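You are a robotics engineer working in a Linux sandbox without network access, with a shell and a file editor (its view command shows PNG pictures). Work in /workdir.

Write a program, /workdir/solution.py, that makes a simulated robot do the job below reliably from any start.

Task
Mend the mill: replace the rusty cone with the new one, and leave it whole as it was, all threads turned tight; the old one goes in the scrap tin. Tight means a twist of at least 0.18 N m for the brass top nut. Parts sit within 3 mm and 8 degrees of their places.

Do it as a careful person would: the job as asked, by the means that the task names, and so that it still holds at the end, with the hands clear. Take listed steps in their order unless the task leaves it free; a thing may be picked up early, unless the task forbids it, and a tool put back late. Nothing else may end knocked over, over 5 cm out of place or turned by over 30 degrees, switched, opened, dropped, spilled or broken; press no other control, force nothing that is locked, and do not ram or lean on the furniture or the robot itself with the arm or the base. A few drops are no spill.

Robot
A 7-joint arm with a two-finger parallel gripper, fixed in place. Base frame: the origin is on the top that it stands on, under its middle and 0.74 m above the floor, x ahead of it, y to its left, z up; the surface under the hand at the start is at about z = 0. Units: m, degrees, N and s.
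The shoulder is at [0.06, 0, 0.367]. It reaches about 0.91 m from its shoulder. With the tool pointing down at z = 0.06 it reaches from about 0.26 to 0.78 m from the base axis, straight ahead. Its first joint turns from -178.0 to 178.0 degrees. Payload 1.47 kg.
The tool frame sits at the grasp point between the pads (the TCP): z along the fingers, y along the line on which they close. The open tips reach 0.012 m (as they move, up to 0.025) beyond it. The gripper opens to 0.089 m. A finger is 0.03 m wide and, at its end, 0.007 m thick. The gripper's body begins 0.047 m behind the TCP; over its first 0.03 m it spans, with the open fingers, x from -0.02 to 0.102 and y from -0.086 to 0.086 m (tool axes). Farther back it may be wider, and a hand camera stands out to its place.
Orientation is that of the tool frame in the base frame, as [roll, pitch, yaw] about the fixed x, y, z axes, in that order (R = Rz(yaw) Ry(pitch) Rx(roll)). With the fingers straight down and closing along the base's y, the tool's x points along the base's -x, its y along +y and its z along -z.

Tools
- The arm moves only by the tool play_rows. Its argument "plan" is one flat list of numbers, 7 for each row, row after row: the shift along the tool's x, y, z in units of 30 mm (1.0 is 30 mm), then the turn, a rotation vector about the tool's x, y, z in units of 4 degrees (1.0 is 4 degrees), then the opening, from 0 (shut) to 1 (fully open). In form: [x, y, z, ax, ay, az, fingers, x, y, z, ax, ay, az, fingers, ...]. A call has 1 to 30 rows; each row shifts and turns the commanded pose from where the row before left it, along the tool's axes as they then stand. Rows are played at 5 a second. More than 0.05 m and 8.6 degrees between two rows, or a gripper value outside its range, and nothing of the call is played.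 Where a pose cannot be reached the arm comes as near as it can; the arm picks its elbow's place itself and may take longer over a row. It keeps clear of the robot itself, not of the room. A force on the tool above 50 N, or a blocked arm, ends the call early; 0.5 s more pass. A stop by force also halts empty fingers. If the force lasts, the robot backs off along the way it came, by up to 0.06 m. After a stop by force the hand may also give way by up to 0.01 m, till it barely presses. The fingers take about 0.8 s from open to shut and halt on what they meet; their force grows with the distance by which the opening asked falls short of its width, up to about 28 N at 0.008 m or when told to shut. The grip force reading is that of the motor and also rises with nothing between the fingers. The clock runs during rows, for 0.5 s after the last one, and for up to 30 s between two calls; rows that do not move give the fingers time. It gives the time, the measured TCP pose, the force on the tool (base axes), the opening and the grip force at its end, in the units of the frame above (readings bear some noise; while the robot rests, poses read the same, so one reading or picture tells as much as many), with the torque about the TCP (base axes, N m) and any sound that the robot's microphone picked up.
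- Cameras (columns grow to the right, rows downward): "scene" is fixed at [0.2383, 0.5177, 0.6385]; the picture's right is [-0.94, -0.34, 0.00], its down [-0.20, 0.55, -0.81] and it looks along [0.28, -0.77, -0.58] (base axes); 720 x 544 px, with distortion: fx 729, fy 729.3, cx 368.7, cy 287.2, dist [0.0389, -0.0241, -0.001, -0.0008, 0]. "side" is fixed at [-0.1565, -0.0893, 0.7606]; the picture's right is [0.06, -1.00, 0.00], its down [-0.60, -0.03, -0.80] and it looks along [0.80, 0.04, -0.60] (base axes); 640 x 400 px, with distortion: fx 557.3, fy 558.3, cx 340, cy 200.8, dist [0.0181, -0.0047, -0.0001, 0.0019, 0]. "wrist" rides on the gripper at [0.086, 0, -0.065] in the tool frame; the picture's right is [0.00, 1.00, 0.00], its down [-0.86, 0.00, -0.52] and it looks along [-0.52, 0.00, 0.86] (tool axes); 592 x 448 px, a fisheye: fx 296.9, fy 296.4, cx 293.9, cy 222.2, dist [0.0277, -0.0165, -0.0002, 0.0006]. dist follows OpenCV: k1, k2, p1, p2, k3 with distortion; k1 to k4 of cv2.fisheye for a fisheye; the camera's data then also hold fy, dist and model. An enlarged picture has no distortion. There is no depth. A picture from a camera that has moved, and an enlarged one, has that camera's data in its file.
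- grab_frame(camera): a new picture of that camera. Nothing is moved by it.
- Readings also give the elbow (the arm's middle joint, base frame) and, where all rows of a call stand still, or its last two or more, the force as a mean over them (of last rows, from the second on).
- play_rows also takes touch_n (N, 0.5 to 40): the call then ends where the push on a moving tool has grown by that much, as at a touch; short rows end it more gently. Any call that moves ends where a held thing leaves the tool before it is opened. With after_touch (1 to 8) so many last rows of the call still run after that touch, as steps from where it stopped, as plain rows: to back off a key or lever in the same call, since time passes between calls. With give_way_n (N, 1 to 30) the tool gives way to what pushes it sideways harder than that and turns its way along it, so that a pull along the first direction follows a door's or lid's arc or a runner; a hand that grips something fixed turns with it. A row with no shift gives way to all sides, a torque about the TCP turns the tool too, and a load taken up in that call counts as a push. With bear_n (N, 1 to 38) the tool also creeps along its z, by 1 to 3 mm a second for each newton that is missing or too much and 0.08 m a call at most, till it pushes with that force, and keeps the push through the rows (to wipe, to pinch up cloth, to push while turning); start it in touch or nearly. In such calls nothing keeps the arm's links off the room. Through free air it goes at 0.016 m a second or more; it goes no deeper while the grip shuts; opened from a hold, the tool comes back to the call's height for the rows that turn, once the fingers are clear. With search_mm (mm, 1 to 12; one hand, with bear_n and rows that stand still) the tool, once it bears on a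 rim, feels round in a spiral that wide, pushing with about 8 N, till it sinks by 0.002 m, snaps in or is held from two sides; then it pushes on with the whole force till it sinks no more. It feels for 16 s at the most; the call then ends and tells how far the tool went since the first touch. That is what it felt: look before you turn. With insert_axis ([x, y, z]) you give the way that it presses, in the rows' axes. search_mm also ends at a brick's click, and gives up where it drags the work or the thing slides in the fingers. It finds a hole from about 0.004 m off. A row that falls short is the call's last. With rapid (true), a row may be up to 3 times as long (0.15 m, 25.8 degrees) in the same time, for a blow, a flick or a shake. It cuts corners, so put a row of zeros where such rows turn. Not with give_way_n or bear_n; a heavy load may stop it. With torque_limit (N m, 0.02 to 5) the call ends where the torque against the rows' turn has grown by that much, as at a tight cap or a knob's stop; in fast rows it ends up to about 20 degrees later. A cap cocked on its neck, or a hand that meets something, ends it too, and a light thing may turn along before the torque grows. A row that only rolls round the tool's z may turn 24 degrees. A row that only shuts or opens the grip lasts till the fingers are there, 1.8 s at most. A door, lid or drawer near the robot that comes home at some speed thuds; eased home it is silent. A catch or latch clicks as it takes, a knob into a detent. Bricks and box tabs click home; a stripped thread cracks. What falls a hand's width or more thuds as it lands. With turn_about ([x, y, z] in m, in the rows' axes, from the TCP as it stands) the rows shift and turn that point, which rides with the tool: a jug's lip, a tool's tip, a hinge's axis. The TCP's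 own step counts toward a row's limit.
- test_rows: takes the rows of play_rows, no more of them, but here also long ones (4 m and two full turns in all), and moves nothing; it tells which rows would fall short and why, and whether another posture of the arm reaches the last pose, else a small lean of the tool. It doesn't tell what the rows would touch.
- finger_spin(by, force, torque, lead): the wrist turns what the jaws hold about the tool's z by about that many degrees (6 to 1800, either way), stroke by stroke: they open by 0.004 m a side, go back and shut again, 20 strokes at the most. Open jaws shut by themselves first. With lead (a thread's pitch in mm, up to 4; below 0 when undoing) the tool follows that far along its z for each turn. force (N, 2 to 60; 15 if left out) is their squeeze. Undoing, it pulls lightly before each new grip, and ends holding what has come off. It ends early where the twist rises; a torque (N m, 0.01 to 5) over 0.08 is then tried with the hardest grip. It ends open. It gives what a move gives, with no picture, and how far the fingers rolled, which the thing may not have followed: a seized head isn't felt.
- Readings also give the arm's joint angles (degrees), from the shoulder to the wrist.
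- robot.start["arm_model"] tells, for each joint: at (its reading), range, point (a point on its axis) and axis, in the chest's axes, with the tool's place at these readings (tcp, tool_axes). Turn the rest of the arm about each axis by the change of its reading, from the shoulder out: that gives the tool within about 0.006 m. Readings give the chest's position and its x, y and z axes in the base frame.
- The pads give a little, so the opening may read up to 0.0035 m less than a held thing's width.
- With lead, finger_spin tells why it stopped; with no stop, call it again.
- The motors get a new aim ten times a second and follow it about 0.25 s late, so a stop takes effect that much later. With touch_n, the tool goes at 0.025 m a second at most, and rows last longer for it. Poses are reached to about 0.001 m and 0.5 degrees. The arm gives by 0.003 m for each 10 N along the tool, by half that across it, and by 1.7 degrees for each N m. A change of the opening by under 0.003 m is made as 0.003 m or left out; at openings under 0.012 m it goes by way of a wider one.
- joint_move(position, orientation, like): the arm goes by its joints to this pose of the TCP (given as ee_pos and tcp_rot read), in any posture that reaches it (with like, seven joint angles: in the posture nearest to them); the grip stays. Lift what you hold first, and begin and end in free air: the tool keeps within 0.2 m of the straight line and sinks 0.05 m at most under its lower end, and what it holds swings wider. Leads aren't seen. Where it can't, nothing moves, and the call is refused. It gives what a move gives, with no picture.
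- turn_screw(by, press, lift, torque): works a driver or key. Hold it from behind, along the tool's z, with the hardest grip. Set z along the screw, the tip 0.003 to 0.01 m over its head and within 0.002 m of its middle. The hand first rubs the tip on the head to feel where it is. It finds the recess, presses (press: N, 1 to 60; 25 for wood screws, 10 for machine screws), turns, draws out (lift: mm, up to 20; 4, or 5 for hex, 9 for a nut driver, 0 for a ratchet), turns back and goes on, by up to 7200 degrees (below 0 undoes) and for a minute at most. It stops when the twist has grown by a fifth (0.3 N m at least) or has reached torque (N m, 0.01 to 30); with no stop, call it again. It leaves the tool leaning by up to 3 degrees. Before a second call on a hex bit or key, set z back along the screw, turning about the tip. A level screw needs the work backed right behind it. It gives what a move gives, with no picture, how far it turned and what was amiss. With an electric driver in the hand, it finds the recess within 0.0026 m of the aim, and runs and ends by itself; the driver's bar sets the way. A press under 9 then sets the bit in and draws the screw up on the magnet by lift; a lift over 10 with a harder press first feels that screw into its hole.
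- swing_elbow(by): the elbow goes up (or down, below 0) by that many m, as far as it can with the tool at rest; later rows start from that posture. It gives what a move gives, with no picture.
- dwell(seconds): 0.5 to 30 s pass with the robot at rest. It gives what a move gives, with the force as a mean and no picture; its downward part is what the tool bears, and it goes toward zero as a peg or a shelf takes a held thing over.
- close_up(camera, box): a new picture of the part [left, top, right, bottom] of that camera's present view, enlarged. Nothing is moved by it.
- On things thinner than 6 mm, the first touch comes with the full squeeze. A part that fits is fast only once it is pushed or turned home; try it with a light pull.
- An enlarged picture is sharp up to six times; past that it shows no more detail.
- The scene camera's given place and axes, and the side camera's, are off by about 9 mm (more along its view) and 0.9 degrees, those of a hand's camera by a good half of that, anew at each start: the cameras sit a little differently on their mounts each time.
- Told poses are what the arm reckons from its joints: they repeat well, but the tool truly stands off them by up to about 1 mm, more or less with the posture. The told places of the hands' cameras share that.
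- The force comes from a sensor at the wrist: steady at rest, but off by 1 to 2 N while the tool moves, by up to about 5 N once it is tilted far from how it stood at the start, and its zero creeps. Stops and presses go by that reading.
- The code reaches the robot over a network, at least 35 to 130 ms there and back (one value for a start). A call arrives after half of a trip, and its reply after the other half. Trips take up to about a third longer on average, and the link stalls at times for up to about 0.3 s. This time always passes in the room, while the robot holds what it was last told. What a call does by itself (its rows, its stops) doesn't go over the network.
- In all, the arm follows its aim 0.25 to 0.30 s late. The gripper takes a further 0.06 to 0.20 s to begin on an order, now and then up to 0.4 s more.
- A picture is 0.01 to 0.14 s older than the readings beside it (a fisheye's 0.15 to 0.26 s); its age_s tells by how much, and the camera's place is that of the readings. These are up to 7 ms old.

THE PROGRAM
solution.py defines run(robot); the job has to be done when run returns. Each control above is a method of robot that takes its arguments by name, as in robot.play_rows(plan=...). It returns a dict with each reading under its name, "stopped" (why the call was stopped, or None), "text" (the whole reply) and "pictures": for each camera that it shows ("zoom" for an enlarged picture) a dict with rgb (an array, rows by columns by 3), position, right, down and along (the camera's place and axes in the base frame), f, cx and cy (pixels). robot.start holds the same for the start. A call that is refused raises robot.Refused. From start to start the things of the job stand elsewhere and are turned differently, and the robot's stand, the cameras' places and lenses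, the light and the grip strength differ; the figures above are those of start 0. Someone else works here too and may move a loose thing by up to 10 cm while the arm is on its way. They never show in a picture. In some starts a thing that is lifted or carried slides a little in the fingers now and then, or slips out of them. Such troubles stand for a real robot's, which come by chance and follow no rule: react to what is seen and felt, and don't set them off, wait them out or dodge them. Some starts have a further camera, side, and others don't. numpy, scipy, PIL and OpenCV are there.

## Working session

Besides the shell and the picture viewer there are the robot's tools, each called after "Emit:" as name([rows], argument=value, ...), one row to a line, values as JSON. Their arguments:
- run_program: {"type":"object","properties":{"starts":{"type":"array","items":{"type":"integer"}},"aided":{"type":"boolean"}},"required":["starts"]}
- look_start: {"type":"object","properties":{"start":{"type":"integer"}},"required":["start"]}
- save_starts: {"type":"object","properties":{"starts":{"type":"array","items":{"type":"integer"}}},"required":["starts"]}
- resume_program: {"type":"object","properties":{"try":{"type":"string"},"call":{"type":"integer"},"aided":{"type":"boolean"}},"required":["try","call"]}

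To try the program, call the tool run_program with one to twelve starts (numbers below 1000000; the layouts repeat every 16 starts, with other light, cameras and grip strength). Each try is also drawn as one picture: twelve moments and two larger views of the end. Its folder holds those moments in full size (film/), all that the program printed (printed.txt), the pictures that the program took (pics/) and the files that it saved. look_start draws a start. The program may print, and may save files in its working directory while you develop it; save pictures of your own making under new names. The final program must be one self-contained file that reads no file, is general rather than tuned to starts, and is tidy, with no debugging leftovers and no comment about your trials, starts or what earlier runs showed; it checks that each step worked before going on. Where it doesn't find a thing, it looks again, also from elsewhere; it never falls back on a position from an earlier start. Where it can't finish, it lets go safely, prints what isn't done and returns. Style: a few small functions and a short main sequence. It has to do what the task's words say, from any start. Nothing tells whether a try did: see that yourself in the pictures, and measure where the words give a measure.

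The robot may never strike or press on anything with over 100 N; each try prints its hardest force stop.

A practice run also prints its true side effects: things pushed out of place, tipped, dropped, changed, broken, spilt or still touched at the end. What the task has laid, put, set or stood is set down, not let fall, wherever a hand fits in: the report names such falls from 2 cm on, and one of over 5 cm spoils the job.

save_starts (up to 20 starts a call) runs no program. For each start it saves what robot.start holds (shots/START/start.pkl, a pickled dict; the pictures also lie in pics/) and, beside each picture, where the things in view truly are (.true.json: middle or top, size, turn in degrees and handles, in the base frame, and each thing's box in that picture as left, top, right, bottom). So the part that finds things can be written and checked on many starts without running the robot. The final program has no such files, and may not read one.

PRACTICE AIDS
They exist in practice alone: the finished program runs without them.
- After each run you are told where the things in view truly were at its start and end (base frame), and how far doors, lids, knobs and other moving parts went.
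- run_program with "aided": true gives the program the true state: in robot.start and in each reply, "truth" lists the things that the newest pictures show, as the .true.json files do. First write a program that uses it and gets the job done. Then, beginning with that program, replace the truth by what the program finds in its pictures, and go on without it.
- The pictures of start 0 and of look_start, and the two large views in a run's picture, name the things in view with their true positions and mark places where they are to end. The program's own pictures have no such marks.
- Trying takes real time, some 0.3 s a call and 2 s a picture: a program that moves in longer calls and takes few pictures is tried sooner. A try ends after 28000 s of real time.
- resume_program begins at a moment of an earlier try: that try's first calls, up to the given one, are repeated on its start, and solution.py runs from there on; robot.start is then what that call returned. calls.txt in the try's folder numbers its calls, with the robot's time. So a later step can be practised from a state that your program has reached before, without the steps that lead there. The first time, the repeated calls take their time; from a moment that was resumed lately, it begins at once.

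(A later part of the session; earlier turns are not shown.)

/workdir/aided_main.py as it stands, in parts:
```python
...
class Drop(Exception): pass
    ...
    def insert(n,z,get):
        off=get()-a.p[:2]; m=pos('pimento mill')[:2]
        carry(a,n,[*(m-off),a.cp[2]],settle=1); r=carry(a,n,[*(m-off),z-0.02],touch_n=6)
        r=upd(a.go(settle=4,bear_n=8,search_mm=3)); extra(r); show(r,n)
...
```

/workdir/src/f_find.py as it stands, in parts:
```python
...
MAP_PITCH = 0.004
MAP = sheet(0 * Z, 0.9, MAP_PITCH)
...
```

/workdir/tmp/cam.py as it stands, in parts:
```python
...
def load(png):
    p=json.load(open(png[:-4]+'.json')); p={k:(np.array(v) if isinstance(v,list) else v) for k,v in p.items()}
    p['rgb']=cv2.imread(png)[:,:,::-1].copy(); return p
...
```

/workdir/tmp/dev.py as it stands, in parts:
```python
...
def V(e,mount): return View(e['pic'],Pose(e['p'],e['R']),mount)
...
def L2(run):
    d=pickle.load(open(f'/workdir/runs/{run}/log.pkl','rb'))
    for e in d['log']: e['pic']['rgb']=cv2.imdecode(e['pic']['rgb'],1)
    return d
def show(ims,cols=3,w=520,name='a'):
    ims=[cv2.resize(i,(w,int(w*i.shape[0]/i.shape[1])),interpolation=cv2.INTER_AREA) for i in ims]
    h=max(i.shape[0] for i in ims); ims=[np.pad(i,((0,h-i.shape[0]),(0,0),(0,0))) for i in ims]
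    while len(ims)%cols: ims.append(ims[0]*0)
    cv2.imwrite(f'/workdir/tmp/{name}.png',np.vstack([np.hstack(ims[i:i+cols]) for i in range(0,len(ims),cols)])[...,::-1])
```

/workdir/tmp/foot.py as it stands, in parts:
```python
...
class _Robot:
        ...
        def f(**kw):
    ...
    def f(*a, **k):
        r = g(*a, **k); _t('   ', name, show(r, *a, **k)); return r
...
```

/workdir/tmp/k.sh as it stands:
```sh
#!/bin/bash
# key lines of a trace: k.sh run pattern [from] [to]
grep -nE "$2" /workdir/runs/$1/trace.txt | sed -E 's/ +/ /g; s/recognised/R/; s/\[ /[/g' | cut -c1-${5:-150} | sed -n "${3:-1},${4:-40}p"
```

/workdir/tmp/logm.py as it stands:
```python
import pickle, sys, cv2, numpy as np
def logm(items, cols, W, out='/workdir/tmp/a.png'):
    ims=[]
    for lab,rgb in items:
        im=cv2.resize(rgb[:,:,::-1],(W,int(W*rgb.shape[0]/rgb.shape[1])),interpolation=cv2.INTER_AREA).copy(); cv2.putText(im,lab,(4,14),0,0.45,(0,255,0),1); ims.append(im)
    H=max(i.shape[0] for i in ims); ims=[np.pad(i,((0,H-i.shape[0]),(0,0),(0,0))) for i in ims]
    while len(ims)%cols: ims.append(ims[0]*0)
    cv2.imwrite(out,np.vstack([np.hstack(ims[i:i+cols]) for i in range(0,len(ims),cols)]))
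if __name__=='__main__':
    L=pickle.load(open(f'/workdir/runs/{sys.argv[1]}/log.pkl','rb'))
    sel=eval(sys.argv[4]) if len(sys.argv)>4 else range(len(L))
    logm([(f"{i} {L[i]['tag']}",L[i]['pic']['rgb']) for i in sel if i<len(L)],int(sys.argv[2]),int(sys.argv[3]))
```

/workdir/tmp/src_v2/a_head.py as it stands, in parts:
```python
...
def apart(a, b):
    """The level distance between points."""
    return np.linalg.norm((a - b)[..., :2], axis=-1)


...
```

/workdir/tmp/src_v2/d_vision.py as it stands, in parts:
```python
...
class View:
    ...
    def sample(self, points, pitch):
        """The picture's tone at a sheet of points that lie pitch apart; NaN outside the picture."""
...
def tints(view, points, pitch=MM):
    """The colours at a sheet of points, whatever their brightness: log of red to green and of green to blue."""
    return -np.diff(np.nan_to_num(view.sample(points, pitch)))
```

View /workdir/tmp/a.png

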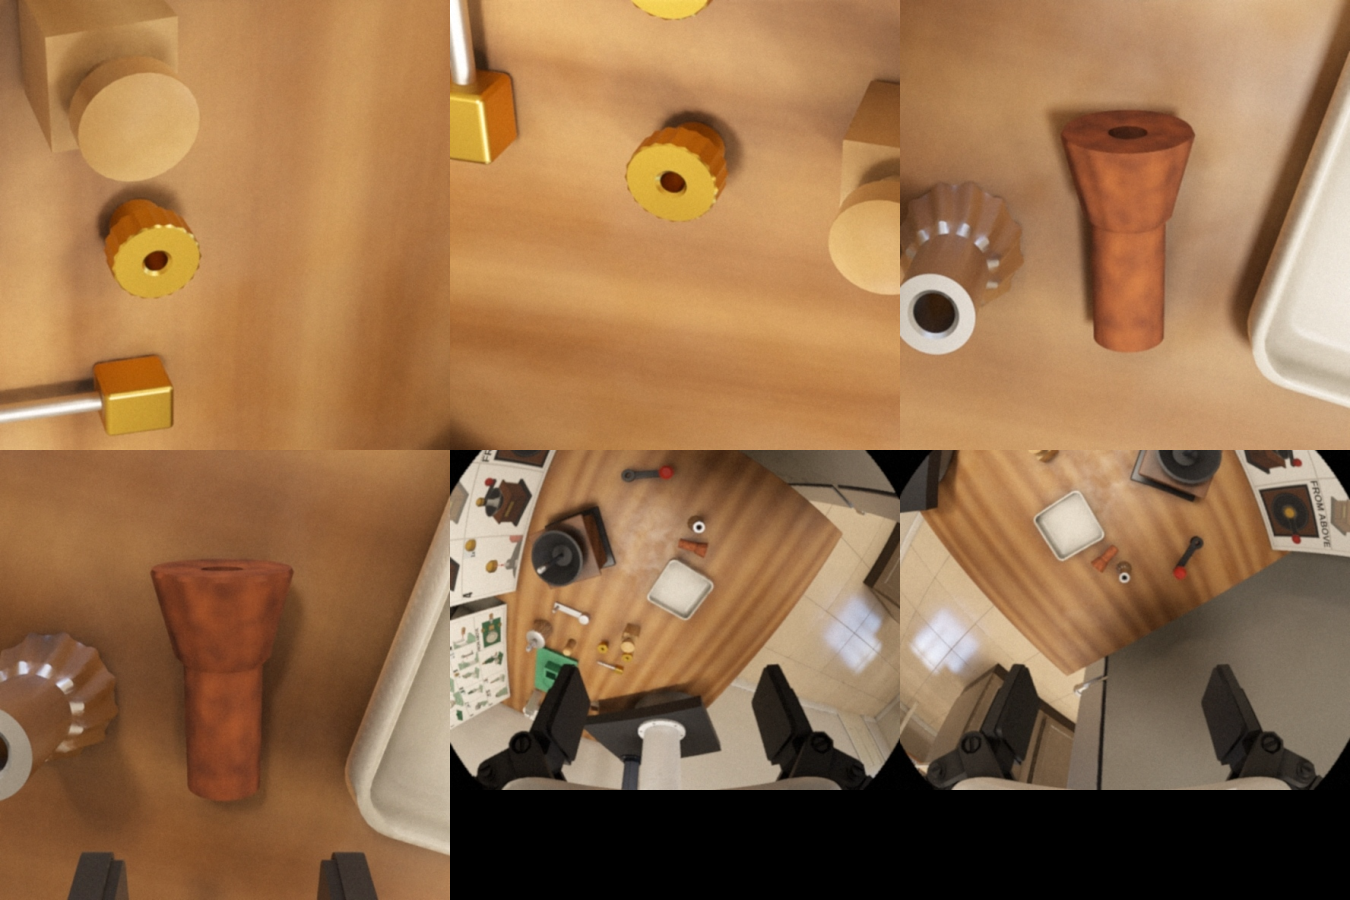

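```bash
cd /workdir && grep -h "see_on_shaft" runs/01[3-9]_*/trace.txt | sed -E 's/ +/ /g' | awk '{n=$2" "$3; if($3=="like"){n=$2; l=$4; dz=$5} else {l=$5; dz=$6}; print n, l, (dz=="dzNone"?"none":"ok")}' | sort | uniq -c | awk '{k=$2" "($3 ~ /^[0-9-]/?"":$3); if($3 ~ /^[0-9-]/){a[k]=a[k]" "$3"x"$1($4=="none"?"!":"")} else {a[k]=a[k]" "$4"x"$1($5=="none"?"!":"")}} END{for(k in a) print k":"a[k]}'
```

```text
new cone: -0.01x1! -0.03x2! -0.04x4! 0.02x2! 0.03x4! 0.04x6! 0.05x2! 0.06x2! 0.08x2! 0.09x4! 0.10x1! 0.11x3! 0.14x1! 0.31x1 0.32x1 0.35x1 0.37x1 0.43x1! 0.43x1 0.44x2 0.46x3 0.48x1 0.49x1 0.50x2 0.51x1 0.53x1 0.54x3 0.55x1 0.62x1
crank : 0.11x4! 0.12x5! 0.13x3! 0.14x5! 0.15x3! 0.16x4! 0.17x1! 0.34x1 0.36x1 0.37x1 0.38x3 0.39x1 0.40x1 0.41x3 0.42x1 0.43x1 0.44x4 0.46x2 0.47x1 0.49x5 0.50x6 0.51x5 0.52x9 0.53x8 0.54x4 0.55x1 0.56x2 0.57x1 0.58x3 0.59x2 0.60x2 0.61x1 0.62x7 0.63x2 0.64x3 0.65x2 0.66x3 0.67x11 0.68x4 0.69x5 0.70x9 0.71x5 0.72x11 0.73x1 0.74x1 0.75x2 0.76x1 0.79x1
top nut: 0.00x2! 0.01x1! 0.02x1! 0.03x3! 0.11x1! 0.16x1! 0.17x2! 0.18x2! 0.19x2! 0.21x2! 0.22x4! 0.23x5! 0.24x5! 0.25x1! 0.26x2! 0.28x1! 0.29x5! 0.30x3! 0.31x1! 0.32x1! 0.37x1! 0.42x1! 0.55x1 0.57x1 0.58x2 0.60x3 0.61x2 0.63x2 0.64x3 0.65x2 0.66x2 0.67x2 0.68x3 0.69x4 0.70x3 0.71x5 0.72x5 0.73x2 0.74x1 0.75x3 0.76x2 0.77x7 0.78x5 0.79x9 0.80x4 0.81x2 0.82x3 0.83x1 0.85x1
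rusty cone: 0.06x1! 0.08x1! 0.48x1 0.50x3 0.51x2 0.55x1 0.57x2 0.58x6 0.59x2 0.60x2 0.61x1 0.62x2 0.63x3 0.64x2 0.65x4 0.66x3 0.67x6 0.71x1 0.75x1
```

```bash
cd /workdir && cat > tmp/q.py <<'E'
import sys; sys.path.insert(0,'/workdir/tmp')
from dev import *
d=L2('019_start32'); room=d['room']
i,j=np.round((np.array([.2716,.012])+.9)/.004).astype(int)
print((room[i-6:i+7,j-6:j+7]*1000).round().astype(int))
ims=[]
for r in ['019_start32','019_start31','019_start33','019_start28','019_start29','019_start35']:
    room=pickle.load(open(f'/workdir/runs/{r}/log.pkl','rb'))['room']
    im=np.zeros(room.shape+(3,),np.uint8); im[...,1]=np.clip(room*2500,0,200)+50*(room>0); im[...,0]=np.where(room<0,100,0); im[225-2:225+2,225-2:225+2]=255
    for k in range(0,451,25): im[k,::3]=128; im[::3,k]=128
    ims.append(im[::-1,::-1].copy())
show(ims,3,451)
st=d['states']; k=[k for k in st if k>=141][0]; print(k, {n:(p and (p[0]*1000).round(1)) for n,p in st[k]['poses'].items()})
for t in d['log'][51]['truth']: print(t['name'], t.get('centre'), t.get('size'))
E
python3 tmp/q.py
```

```text
[[ 22  18  14  11   9   8   8   6   4   4   6   9  -4]
 [ 20  16  13   9   6   4   4   4   0  -4  -4  -4  -6]
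 [ 18  14  11   8   4  -4  -4  -4  -4  -6  -8  -8  -9]
 [ 16  13   9   6   4  -4  -8  -8  -8  -9 -11 -12 -13]
 [ 14  11   8   4  -4  -6  -9 -12 -12 -13 -14 -16 -16]
 [ 13   9   6   4  -4  -8 -11 -14 -16 -16 -18 -20 -20]
 [ 12   8   4   4  -4  -8 -12 -16 -20 -20 -22 -23 -24]
 [ 13   9   6   4  -4  -8 -12 -16 -20 -24 -25 -27 -28]
 [ 14  11   8   6  -4  -8 -12 -16 -20 -20 -22 -23 -24]
 [ 16  13   9   8  -4  -8 -12 -16 -16 -16 -18 -20 -20]
 [ 16  14  11  -4  -6  -9 -13 -13 -12 -13 -14 -16 -16]
 [ 14  17  14  -4  -8 -11 -11  -9  -8  -9 -11 -12 -13]
 [ 13  14  16  -4  -8  -8  -8  -6  -4  -6  -8  -8  -9]]
141 {'mill': array([550.4,  -9.3,   0. ]), 'scrap tin': array([ 400.8, -150.7,    0. ]), 'new cone': array([ 506.1, -228.5,   -0. ]), 'rusty cone': array([ 455.4, -232.2,   15.2]), 'crank': array([ 632.5, -147. ,    0. ]), 'top nut': array([271.6,  12. ,  21.2])}
pimento mill [0.551, -0.008, 0.081] [0.12, 0.12, 0.161]
new cone [0.508, -0.229, 0.026] [0.032, 0.03, 0.052]
mill crank [0.623, -0.178, 0.017] [0.09, 0.024, 0.034]
brass top nut [0.668, -0.154, -0.727] [0.027, 0.026, 0.021]
rusty cone [0.47, -0.21, 0.012] [0.032, 0.03, 0.052]
scrap tin None [0.094, 0.094]
scrap tin [0.394, -0.161, 0.011] [0.1, 0.1, 0.022]
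wooden pusher [0.33, -0.026, 0.035] [0.032, 0.032, 0.069]
grater crank [0.423, 0.084, 0.016] [0.09, 0.024, 0.032]
thumb nut [0.273, 0.01, 0.012] [0.025, 0.024, 0.024]
thumb nut [0.317, 0.054, 0.012] [0.025, 0.024, 0.024]
crank grip [0.346, 0.134, 0.023] [0.024, 0.024, 0.045]
lock pin [0.25, 0.073, 0.009] [0.018, 0.071, 0.018]
pimento mill leaflet [0.738, 0.111, 0.133] [0.42, 0.193, 0.265]
grater drum [0.409, 0.185, 0.046] [0.05, 0.05, 0.092]
```

View /workdir/tmp/a.png

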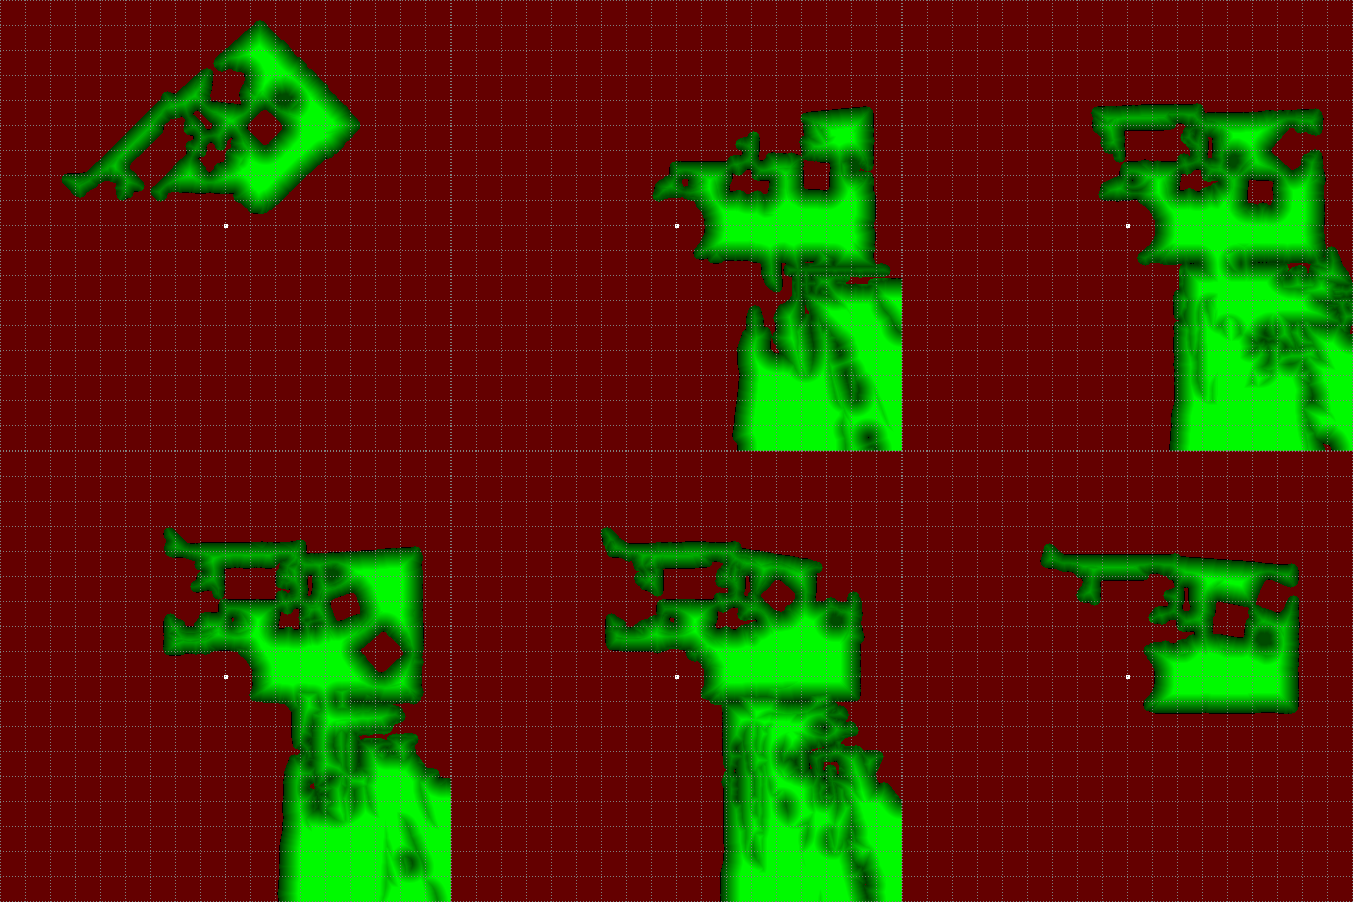

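```bash
cd /workdir && cat > tmp/t_map.py <<'E'
import sys; sys.path.insert(0,'/workdir/tmp')
from dev import *
out={}
for r in sorted(glob.glob('/workdir/runs/01[5-9]_*/log.pkl')):
    run=r.split('/')[-2]; n=int(run.split('start')[1])
    try: d=pickle.load(open(r,'rb'))
    except Exception as e: continue
    if d.get('room') is None: continue
    ks=[k for k in sorted(d['states']) if all(d['states'][k]['poses'][m] for m in ('mill','scrap tin','new cone'))]
    if not ks: continue
    st=d['states'][ks[0]]
    fr=[e for e in d['log'] if int(e['tag'])<=ks[0] and e['pic'].get('model')=='fisheye'][1:]
    out[n]=dict(run=run,frames=[dict(pic=e['pic'],p=e['p'],R=e['R']) for e in fr],st=st)
pickle.dump(out,open('/workdir/tmp/maps.pkl','wb'))
print({n:len(o['frames']) for n,o in sorted(out.items())})
ims=[]
for n in (28,29,31,33,35,32):
    o=out[n]
    for e in o['frames'][:3]:
        e['pic']['rgb']=cv2.imdecode(e['pic']['rgb'],1); v=V(e,o['st']['mount'])
        ims.append(np.clip(np.exp(np.nan_to_num(v.sample(MAP,MAP_PITCH/2)))-30,0,255).astype(np.uint8)[::-1,::-1].copy())
show(ims,6,300)
E
python3 tmp/t_map.py
```

```text
Traceback (most recent call last):
  File "/workdir/tmp/t_map.py", line 9, in <module>
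    ks=[k for k in sorted(d['states']) if all(d['states'][k]['poses'][m] for m in ('mill','scrap tin','new cone'))]
                   ~~~~~~^^^^^^^^^^^^^
TypeError: '<' not supported between instances of 'int' and 'str'
```

View /workdir/tmp/a.png

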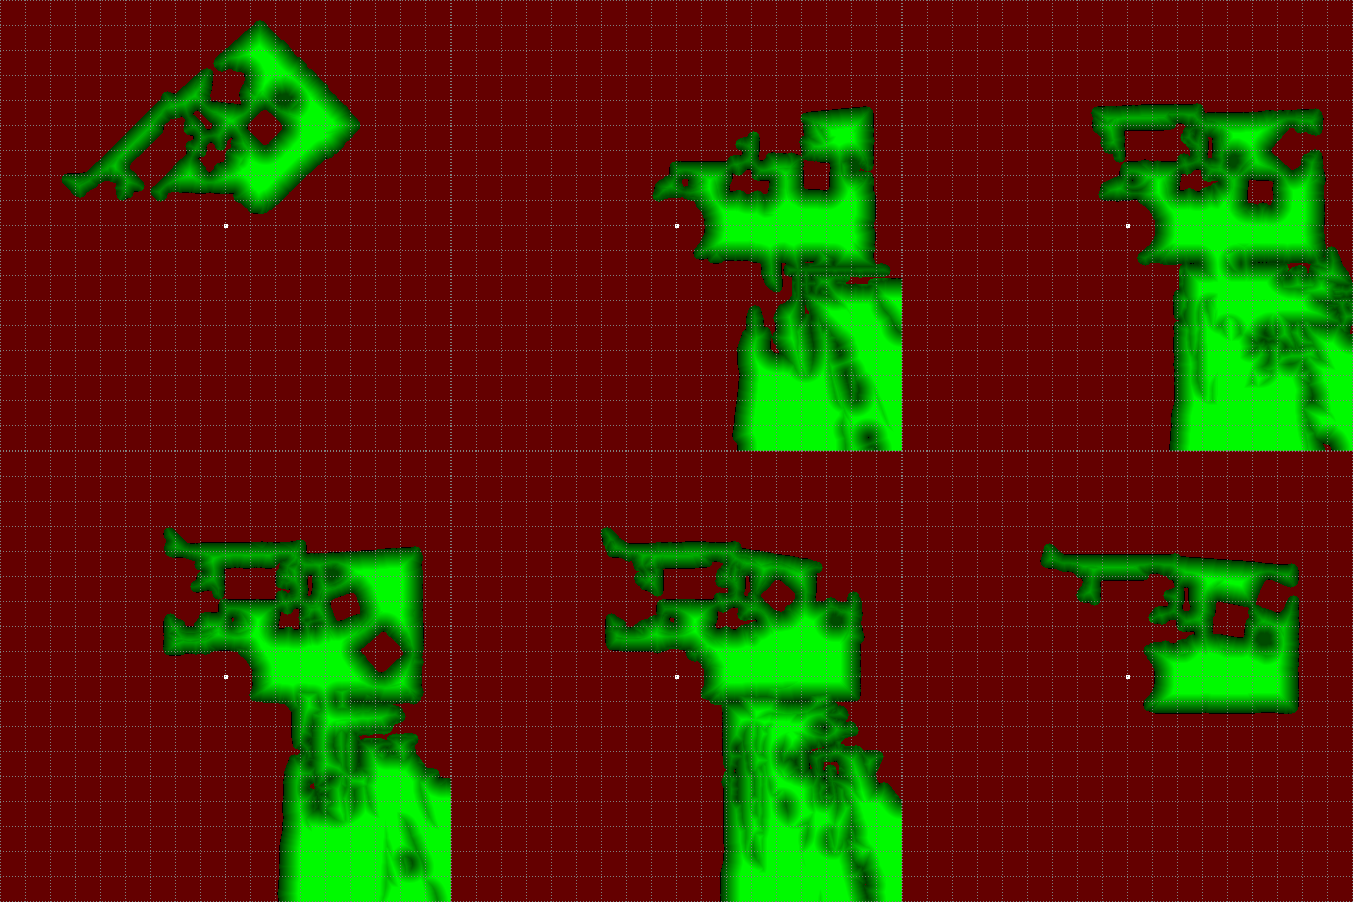

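```bash
cd /workdir && sed -i "s/for k in sorted(d\['states'\]) if/for k in sorted(k for k in d['states'] if isinstance(k,int)) if/" tmp/t_map.py && python3 tmp/t_map.py
```

```text
{1: 9, 15: 6, 17: 21, 18: 6, 19: 6, 20: 6, 21: 6, 22: 6, 25: 9, 27: 6, 28: 12, 29: 12, 30: 9, 31: 6, 32: 6, 33: 12, 35: 6}
```

View /workdir/tmp/a.png

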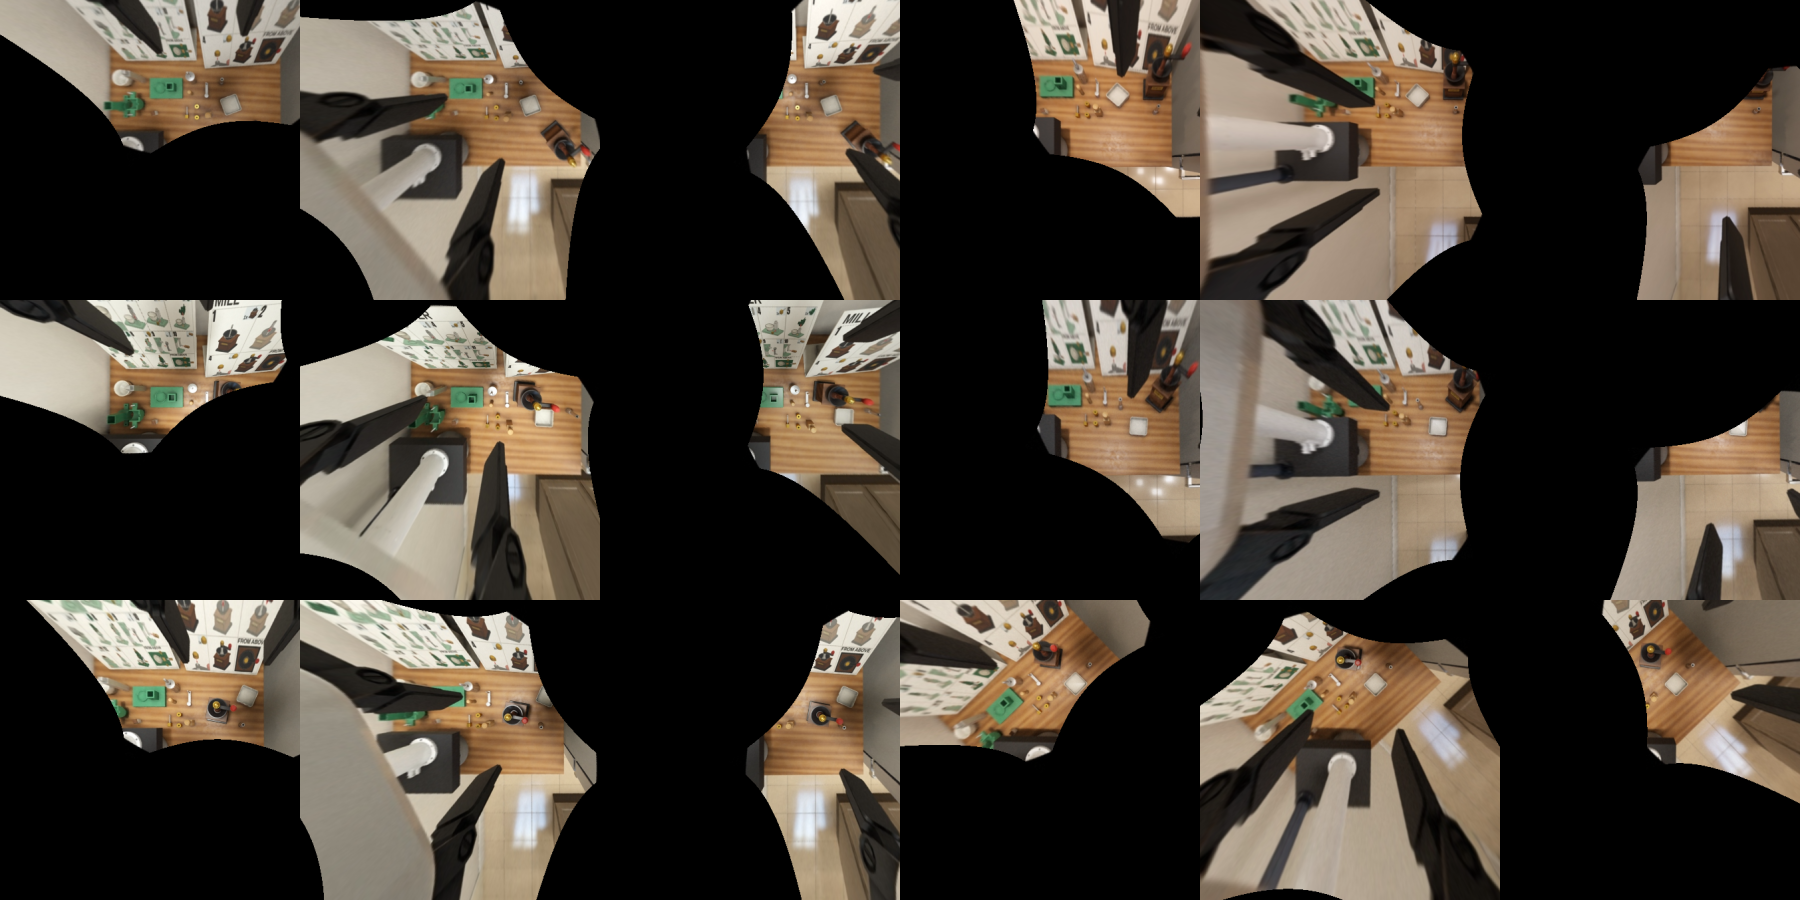

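```bash
cd /workdir && cat > tmp/t_map2.py <<'E'
import sys; sys.path.insert(0,'/workdir/tmp')
from dev import *
out=pickle.load(open('/workdir/tmp/maps.pkl','rb'))
import warnings; warnings.simplefilter('ignore')
for n,o in sorted(out.items()):
    if n%16 in (0,5): continue
    fr=[]
    for e in o['frames'][-9:]:
        e['pic']['rgb']=cv2.imdecode(e['pic']['rgb'],1); fr.append(V(e,o['st']['mount']))
    P=o['st']['poses']
    by=np.any([abs(apart(MAP,P[k][0])-0.09)<0.02 for k in ('scrap tin','new cone')],0)
    T=np.array([f.sample(MAP,MAP_PITCH/2) for f in fr]); D=np.diff(T)
    wood=np.nanmedian(D[:,by],axis=(0,1))
    x,y=MAP[...,0],MAP[...,1]
    tab=(x>-0.06)&(x<0.04)&(y<-0.3)&(y>-0.55); fl=(x<-0.18)&(x>-0.35)&(y<-0.35)&(y>-0.55)
    def s(m):
        d=np.linalg.norm(D[:,m]-wood,axis=-1); b=T[:,m].mean(-1)-np.nanmedian(T[:,by].mean(-1))
        return np.nanpercentile(d,[2,10,50,90]), np.nanmedian(D[:,m]-wood,axis=(0,1)), np.nanpercentile(b,[10,50,90])
    print(n,wood,'T',*s(tab),'| F',*s(fl))
E
python3 tmp/t_map2.py
```

```text
1 [-0.27 -0.31] T [0.01 0.01 0.04 0.12] [ 0.   -0.01] [-0.15  0.05  0.14] | F [0.08 0.11 0.24 0.4 ] [0.15 0.18] [-0.78  0.29  0.51]
15 [-0.27 -0.32] T [0.01 0.01 0.04 0.09] [0.02 0.01] [0.07 0.2  0.3 ] | F [0.16 0.2  0.22 0.44] [0.17 0.15] [0.28 0.52 0.68]
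17 [-0.27 -0.33] T [0.01 0.02 0.05 0.25] [ 0.   -0.01] [-0.78  0.01  0.14] | F [0.09 0.12 0.29 0.45] [0.16 0.23] [-1.15  0.15  0.35]
18 [-0.28 -0.3 ] T [0.01 0.03 0.05 0.1 ] [-0.01 -0.05] [-0.14  0.07  0.18] | F [0.13 0.19 0.41 0.49] [0.23 0.34] [0.03 0.36 0.52]
19 [-0.32 -0.38] T [0.02 0.04 0.07 0.11] [0.06 0.01] [0.32 0.42 0.51] | F [0.13 0.2  0.36 0.53] [0.24 0.28] [0.11 0.7  0.83]
20 [-0.26 -0.32] T [0.01 0.02 0.04 0.1 ] [-0.01 -0.03] [-0.15  0.04  0.19] | F [0.08 0.13 0.45 0.49] [0.27 0.36] [-0.3   0.42  0.59]
22 [-0.28 -0.32] T [0.01 0.01 0.03 0.08] [ 0.   -0.02] [-0.02  0.16  0.26] | F [0.1  0.14 0.26 0.42] [0.17 0.19] [-0.18  0.35  0.65]
25 [-0.23 -0.28] T [0.01 0.02 0.06 0.13] [-0.01 -0.03] [-0.36 -0.04  0.13] | F [0.09 0.11 0.23 0.4 ] [0.15 0.17] [-0.84  0.21  0.47]
27 [-0.28 -0.31] T [0.01 0.02 0.05 0.08] [-0.   -0.03] [-0.05  0.12  0.28] | F [0.18 0.2  0.26 0.51] [0.17 0.2 ] [0.28 0.4  0.63]
28 [-0.24 -0.3 ] T [0.01 0.02 0.04 0.09] [ 0.   -0.01] [-0.1   0.04  0.19] | F [0.15 0.17 0.2  0.4 ] [0.15 0.13] [0.19 0.3  0.47]
29 [-0.29 -0.31] T [0.01 0.02 0.05 0.09] [-0.01 -0.02] [-0.17  0.05  0.24] | F [0.12 0.15 0.2  0.45] [0.15 0.13] [0.13 0.28 0.53]
30 [-0.23 -0.29] T [0.01 0.02 0.05 0.11] [-0.02 -0.03] [-0.26 -0.06  0.15] | F [0.1  0.12 0.19 0.43] [0.14 0.13] [-0.43  0.22  0.47]
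31 [-0.23 -0.31] T [0.01 0.01 0.03 0.07] [ 0.01 -0.01] [0.05 0.16 0.25] | F [0.11 0.14 0.24 0.47] [0.15 0.19] [-0.45  0.21  0.53]
33 [-0.25 -0.27] T [0.01 0.02 0.04 0.09] [-0.01 -0.03] [-0.2  -0.02  0.13] | F [0.05 0.09 0.18 0.35] [0.14 0.12] [-0.09  0.22  0.36]
35 [-0.26 -0.32] T [0.01 0.02 0.04 0.07] [ 0.02 -0.  ] [0.19 0.31 0.4 ] | F [0.15 0.21 0.3  0.46] [0.2  0.22] [0.34 0.64 0.78]
```

```bash
cd /workdir && ls shots | sort -n | tr '\n' ' '; python3 - <<'E'
import pickle, json, glob, numpy as np
for n in range(16):
    try: s=pickle.load(open(f'/workdir/shots/{n}/start.pkl','rb'))
    except Exception as e: print(n,e); continue
    T={}
    for f in glob.glob(f'/workdir/shots/{n}/pics/*.true.json'):
        j=json.load(open(f)); j=j if isinstance(j,list) else j.get('things',j)
        for t in j:
            if 'centre' in t: T[t['name']]=t
    h=lambda p:(round(float(np.degrees(np.arctan2(p[1],p[0])))),round(float(np.hypot(p[0],p[1])),2))
    print(n,'start',h(s['ee_pos']),*[(k[:5],h(T[k]['centre'])) for k in ('pimento mill','scrap tin','new cone') if k in T], 'jug',[ (k,T[k]['centre'][:2]) for k in T if 'jug' in k or 'jar' in k or 'bowl' in k][:1])
E
for r in 019_start28 019_start29 019_start33; do echo $r; tmp/k.sh $r '== survey|recognised|grab_frame|gather' 1 32 120 | grep -v grab; done
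```

```text
0 1 2 3 4 5 6 7 8 9 10 11 12 13 14 15 0 start (5, 0.38) ('pimen', (-1, 0.55)) ('scrap', (-21, 0.43)) ('new c', (-24, 0.56)) jug []
1 start (-22, 0.46) ('pimen', (-65, 0.73)) ('new c', (-59, 0.5)) jug []
2 start (-51, 0.38) ('pimen', (-60, 0.69)) ('new c', (-50, 0.45)) jug []
3 start (-56, 0.45) ('pimen', (-61, 0.47)) ('scrap', (-61, 0.66)) ('new c', (-74, 0.56)) jug []
4 start (-65, 0.37) ('pimen', (-55, 0.69)) ('scrap', (-48, 0.5)) ('new c', (-63, 0.47)) jug []
5 start (-42, 0.52) ('pimen', (-6, 0.64)) ('scrap', (-20, 0.47)) ('new c', (-34, 0.6)) jug []
6 start (-102, 0.44) ('pimen', (-56, 0.61)) ('new c', (-69, 0.53)) jug []
7 start (-38, 0.46) ('pimen', (-53, 0.63)) ('new c', (-63, 0.71)) jug []
8 start (-103, 0.51) ('pimen', (-55, 0.58)) ('scrap', (-78, 0.57)) ('new c', (-72, 0.69)) jug []
9 start (-91, 0.5) ('pimen', (-49, 0.59)) ('scrap', (-62, 0.47)) ('new c', (-83, 0.57)) jug []
10 start (-94, 0.39) ('pimen', (-48, 0.55)) ('scrap', (-87, 0.5)) ('new c', (-67, 0.52)) jug []
11 start (-22, 0.46) ('pimen', (-55, 0.59)) ('new c', (-78, 0.75)) jug []
12 start (-85, 0.41) ('pimen', (-81, 0.63)) ('scrap', (-60, 0.55)) ('new c', (-47, 0.59)) jug []
13 start (-84, 0.44) ('pimen', (-60, 0.72)) ('scrap', (-52, 0.52)) ('new c', (-70, 0.67)) jug []
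14 start (-62, 0.36) ('pimen', (-52, 0.63)) ('scrap', (-68, 0.53)) ('new c', (-84, 0.49)) jug []
15 start (-85, 0.46) ('pimen', (-51, 0.56)) ('scrap', (-69, 0.59)) ('new c', (-71, 0.74)) jug []
019_start28
3:== survey mill cpu0 mb106
12: R mill True like 0.73 tint [4 3] [92. -624.8 81.1] y40.3 t0.0 err [-5. -0.8 0.1] y-50 t0
21: R mill True like 0.79 tint [8 4] [97.4 -624.9 86.1] y40.1 t0.0 err [0.4 -0.9 5.1] y-50 t0
24:== survey scrap tin cpu17 mb267
36: R scrap tin True like 0.78 tint [2 5] [270.1 -481.9 21.8] y23.4 t0.0 err [-1.9 -1.9 10.8] y20 t0
37:== survey new cone cpu19 mb267
43: R new cone False like 0.07 tint [24 30] [175.6 -679.8 26. ] y-0.0 t0.0 err [-228.4 -252.8 -0. ] y142 t0
61: R new cone True like 0.59 tint [25 31] [404.8 -427.3 26. ] y-0.0 t0.0 err [0.8 -0.3 -0. ] y142 t0
62:== gather cpu26 mb276
66: R mill True like 0.79 tint [7 4] [97.5 -624.8 86.1] y39.6 t0.0 err [0.5 -0.8 5.1] y-50 t0
90:== survey top nut cpu26 mb279
94: R mill True like 0.71 tint [5 3] [97.6 -624.4 80.5] y39.9 t0.0 err [0.6 -0.4 -0.5] y-50 t0
114: R top nut True like 0.79 tint [15 61] [81.9 -469.6 10.9] y-166.9 t146.0 err [-0.1 -0.6 -0.1] y-88 t146
115:== gather cpu40 mb323
119: R mill True like 0.70 tint [5 3] [97.3 -624.7 80.5] y40.0 t0.0 err [0.3 -0.7 -0.5] y-50 t0
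142: R crank True like 0.91 tint [88 25] [-5.5 -387.7 17. ] y-20.7 t0.0 err [0.5 -0.7 -0. ] y-21 t0
019_start29
3:== survey mill cpu0 mb106
13: R mill False like 0.30 tint [26 18] [313. -612.9 96.1] y79.1 t0.0 err [-46. 6.1 15.1] y-91 t0
28: R mill True like 0.81 tint [8 6] [355.8 -624.3 81.1] y-1.7 t0.0 err [-3.2 -5.3 0.1] y-91 t0
37: R mill True like 0.80 tint [12 6] [358.6 -619.2 86.1] y-1.3 t0.0 err [-0.4 -0.2 5.1] y-91 t0
40:== survey scrap tin cpu22 mb363
52: R scrap tin True like 0.89 tint [5 7] [317. -412.9 21.8] y48.3 t0.0 err [1. -1.9 10.8] y-132 t0
53:== survey new cone cpu25 mb363
58: R new cone True like 0.59 tint [31 38] [228.6 -630.7 26. ] y-0.0 t0.0 err [0.6 0.3 -0. ] y-77 t0
59:== gather cpu27 mb363
63: R mill True like 0.78 tint [11 6] [358.9 -619. 86.1] y-1.6 t0.0 err [-0.1 0. 5.1] y-91 t0
87:== survey top nut cpu28 mb363
91: R mill True like 0.58 tint [11 6] [358.6 -619.1 80.5] y-0.9 t0.0 err [-0.4 -0.1 -0.5] y-91 t0
100:== gather cpu29 mb363
104: R mill True like 0.73 tint [11 6] [358.9 -619. 86.1] y-1.1 t0.0 err [-0.1 -0. 5.1] y-91 t0
135:== gather cpu30 mb363
139: R mill True like 0.71 tint [11 6] [357.7 -618.6 86.1] y4.1 t0.0 err [0.7 0.4 5.1] y-87 t0
164:== survey top nut cpu30 mb363
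168: R mill True like 0.59 tint [11 6] [357.6 -618.1 80.5] y4.2 t0.0 err [0.6 -0.1 -0.5] y-85 t0
177:== gather cpu31 mb363
019_start33
3:== survey mill cpu0 mb106
25: R mill True like 0.78 tint [4 1] [299.3 -657.6 81.1] y48.1 t0.0 err [-2.7 2.4 0.1] y-132 t0
34: R mill True like 0.78 tint [10 4] [302.1 -659.4 86.1] y49.0 t0.0 err [0.1 0.6 5.1] y-132 t0
37:== survey scrap tin cpu22 mb360
48: R scrap tin True like 0.81 tint [3 5] [132.4 -533.6 21.7] y85.9 t0.0 err [0.4 -1.6 10.7] y-95 t0
49:== survey new cone cpu24 mb360
54: R new cone True like 0.62 tint [28 33] [253.6 -428.9 26. ] y0.0 t0.0 err [-1.4 1.1 -0. ] y149 t0
55:== gather cpu27 mb360
59: R mill True like 0.77 tint [9 3] [302.2 -659.3 86.1] y48.5 t0.0 err [0.2 0.7 5.1] y-132 t0
87:== survey top nut cpu28 mb360
91: R mill True like 0.67 tint [9 3] [302.1 -659.3 80.5] y50.0 t0.0 err [0.1 0.7 -0.5] y-132 t0
100: R top nut True like 0.51 tint [23 74] [321.8 -646.5 112.4] y180.0 t29.1 err [1.8 1.5 4.4] y10 t144
101: R top nut True like 0.51 tint [23 74] [324.4 -645.8 112.8] y43.1 t63.1 err [4.4 2.2 4.8] y10 t144
102: R top nut True like 0.46 tint [20 71] [322.3 -649.9 112.7] y-118.2 t25.8 err [2.3 -1.9 4.7] y10 t144
103: R top nut True like 0.50 tint [21 74] [324.4 -650.4 116.4] y-51.4 t25.1 err [4.4 -2.4 8.4] y10 t144
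104: R top nut True like 0.51 tint [23 73] [324.7 -645.8 112.5] y29.8 t65.7 err [4.7 2.2 4.5] y10 t144
105: R top nut True like 0.51 tint [20 74] [324.1 -649.9 116. ] y-60.0 t30.8 err [4.1 -1.9 8. ] y10 t144
106: R top nut True like 0.48 tint [23 73] [323. -645.8 112.4] y73.3 t45.2 err [3. 2.2 4.4] y10 t144
107:== gather cpu37 mb380
```

```bash
cd /workdir && cat > tmp/t_map3.py <<'E'
import sys; sys.path.insert(0,'/workdir/tmp')
from dev import *
out=pickle.load(open('/workdir/tmp/maps.pkl','rb'))
def bare2(frames, wood, tol):
    room = np.zeros(MAP.shape[:2])
    for frame in frames:
        tone = frame.sample(MAP, MAP_PITCH / 2)
        steep = np.linalg.norm(np.gradient(tone, axis=(0, 1)), axis=0).max(-1)
        bare = (np.linalg.norm(-np.diff(tone) - wood, axis=-1) < tol) & (steep < 0.13)
        room = np.maximum(room, ndimage.distance_transform_edt(bare))
    return room
ims=[]; N=int(sys.argv[1]); tol=float(sys.argv[2])
for n,o in sorted(out.items()):
    fr=[]
    for e in (o['frames'][:3] if N==3 else o['frames'][-12:]):
        e['pic']['rgb']=cv2.imdecode(e['pic']['rgb'],1); fr.append(V(e,o['st']['mount']*(N!=3)))
    tint=np.array([tints(f,MAP,MAP_PITCH/2) for f in fr])
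    wood=np.median(tint[np.linalg.norm(tint-(0.28,0.32),axis=-1)<0.13],axis=0)
    st=bare2(fr,wood,tol)>=6; lo=bare2(fr,wood,0.2)
    patches=ndimage.label(st)[0]
    core=patches==np.bincount(patches[st]).argmax()
    hull=cv2.fillConvexPoly(np.zeros(core.shape,np.uint8),cv2.convexHull(cv2.findNonZero(np.uint8(core))),1)
    im=np.zeros(core.shape+(3,),np.uint8); im[lo>=1]=(60,60,60); im[lo>=6]=(0,0,200); im[st]=(200,0,0); im[core]=(0,200,0)
    cv2.polylines(im,[cv2.convexHull(cv2.findNonZero(np.uint8(core)))],True,(255,255,0),1)
    for k in ('mill','scrap tin','new cone'):
        i,j=np.round((o['st']['poses'][k][0][:2]+.9)/.004).astype(int); cv2.circle(im,(int(j),int(i)),4,(255,255,255),-1)
    im=im[::-1,::-1].copy(); cv2.putText(im,str(n),(5,30),0,1,(255,255,255),2); ims.append(im); print(n,wood)
show(ims,6,300)
E
python3 tmp/t_map3.py 12 0.11
```

```text
1 [0.28 0.33]
15 [0.28 0.34]
17 [0.27 0.33]
18 [0.3  0.33]
19 [0.26 0.36]
20 [0.27 0.36]
21 [0.25 0.31]
22 [0.29 0.34]
25 [0.26 0.32]
27 [0.29 0.34]
28 [0.26 0.34]
29 [0.3  0.34]
30 [0.26 0.32]
31 [0.24 0.33]
32 [0.28 0.35]
33 [0.27 0.31]
35 [0.25 0.33]
```

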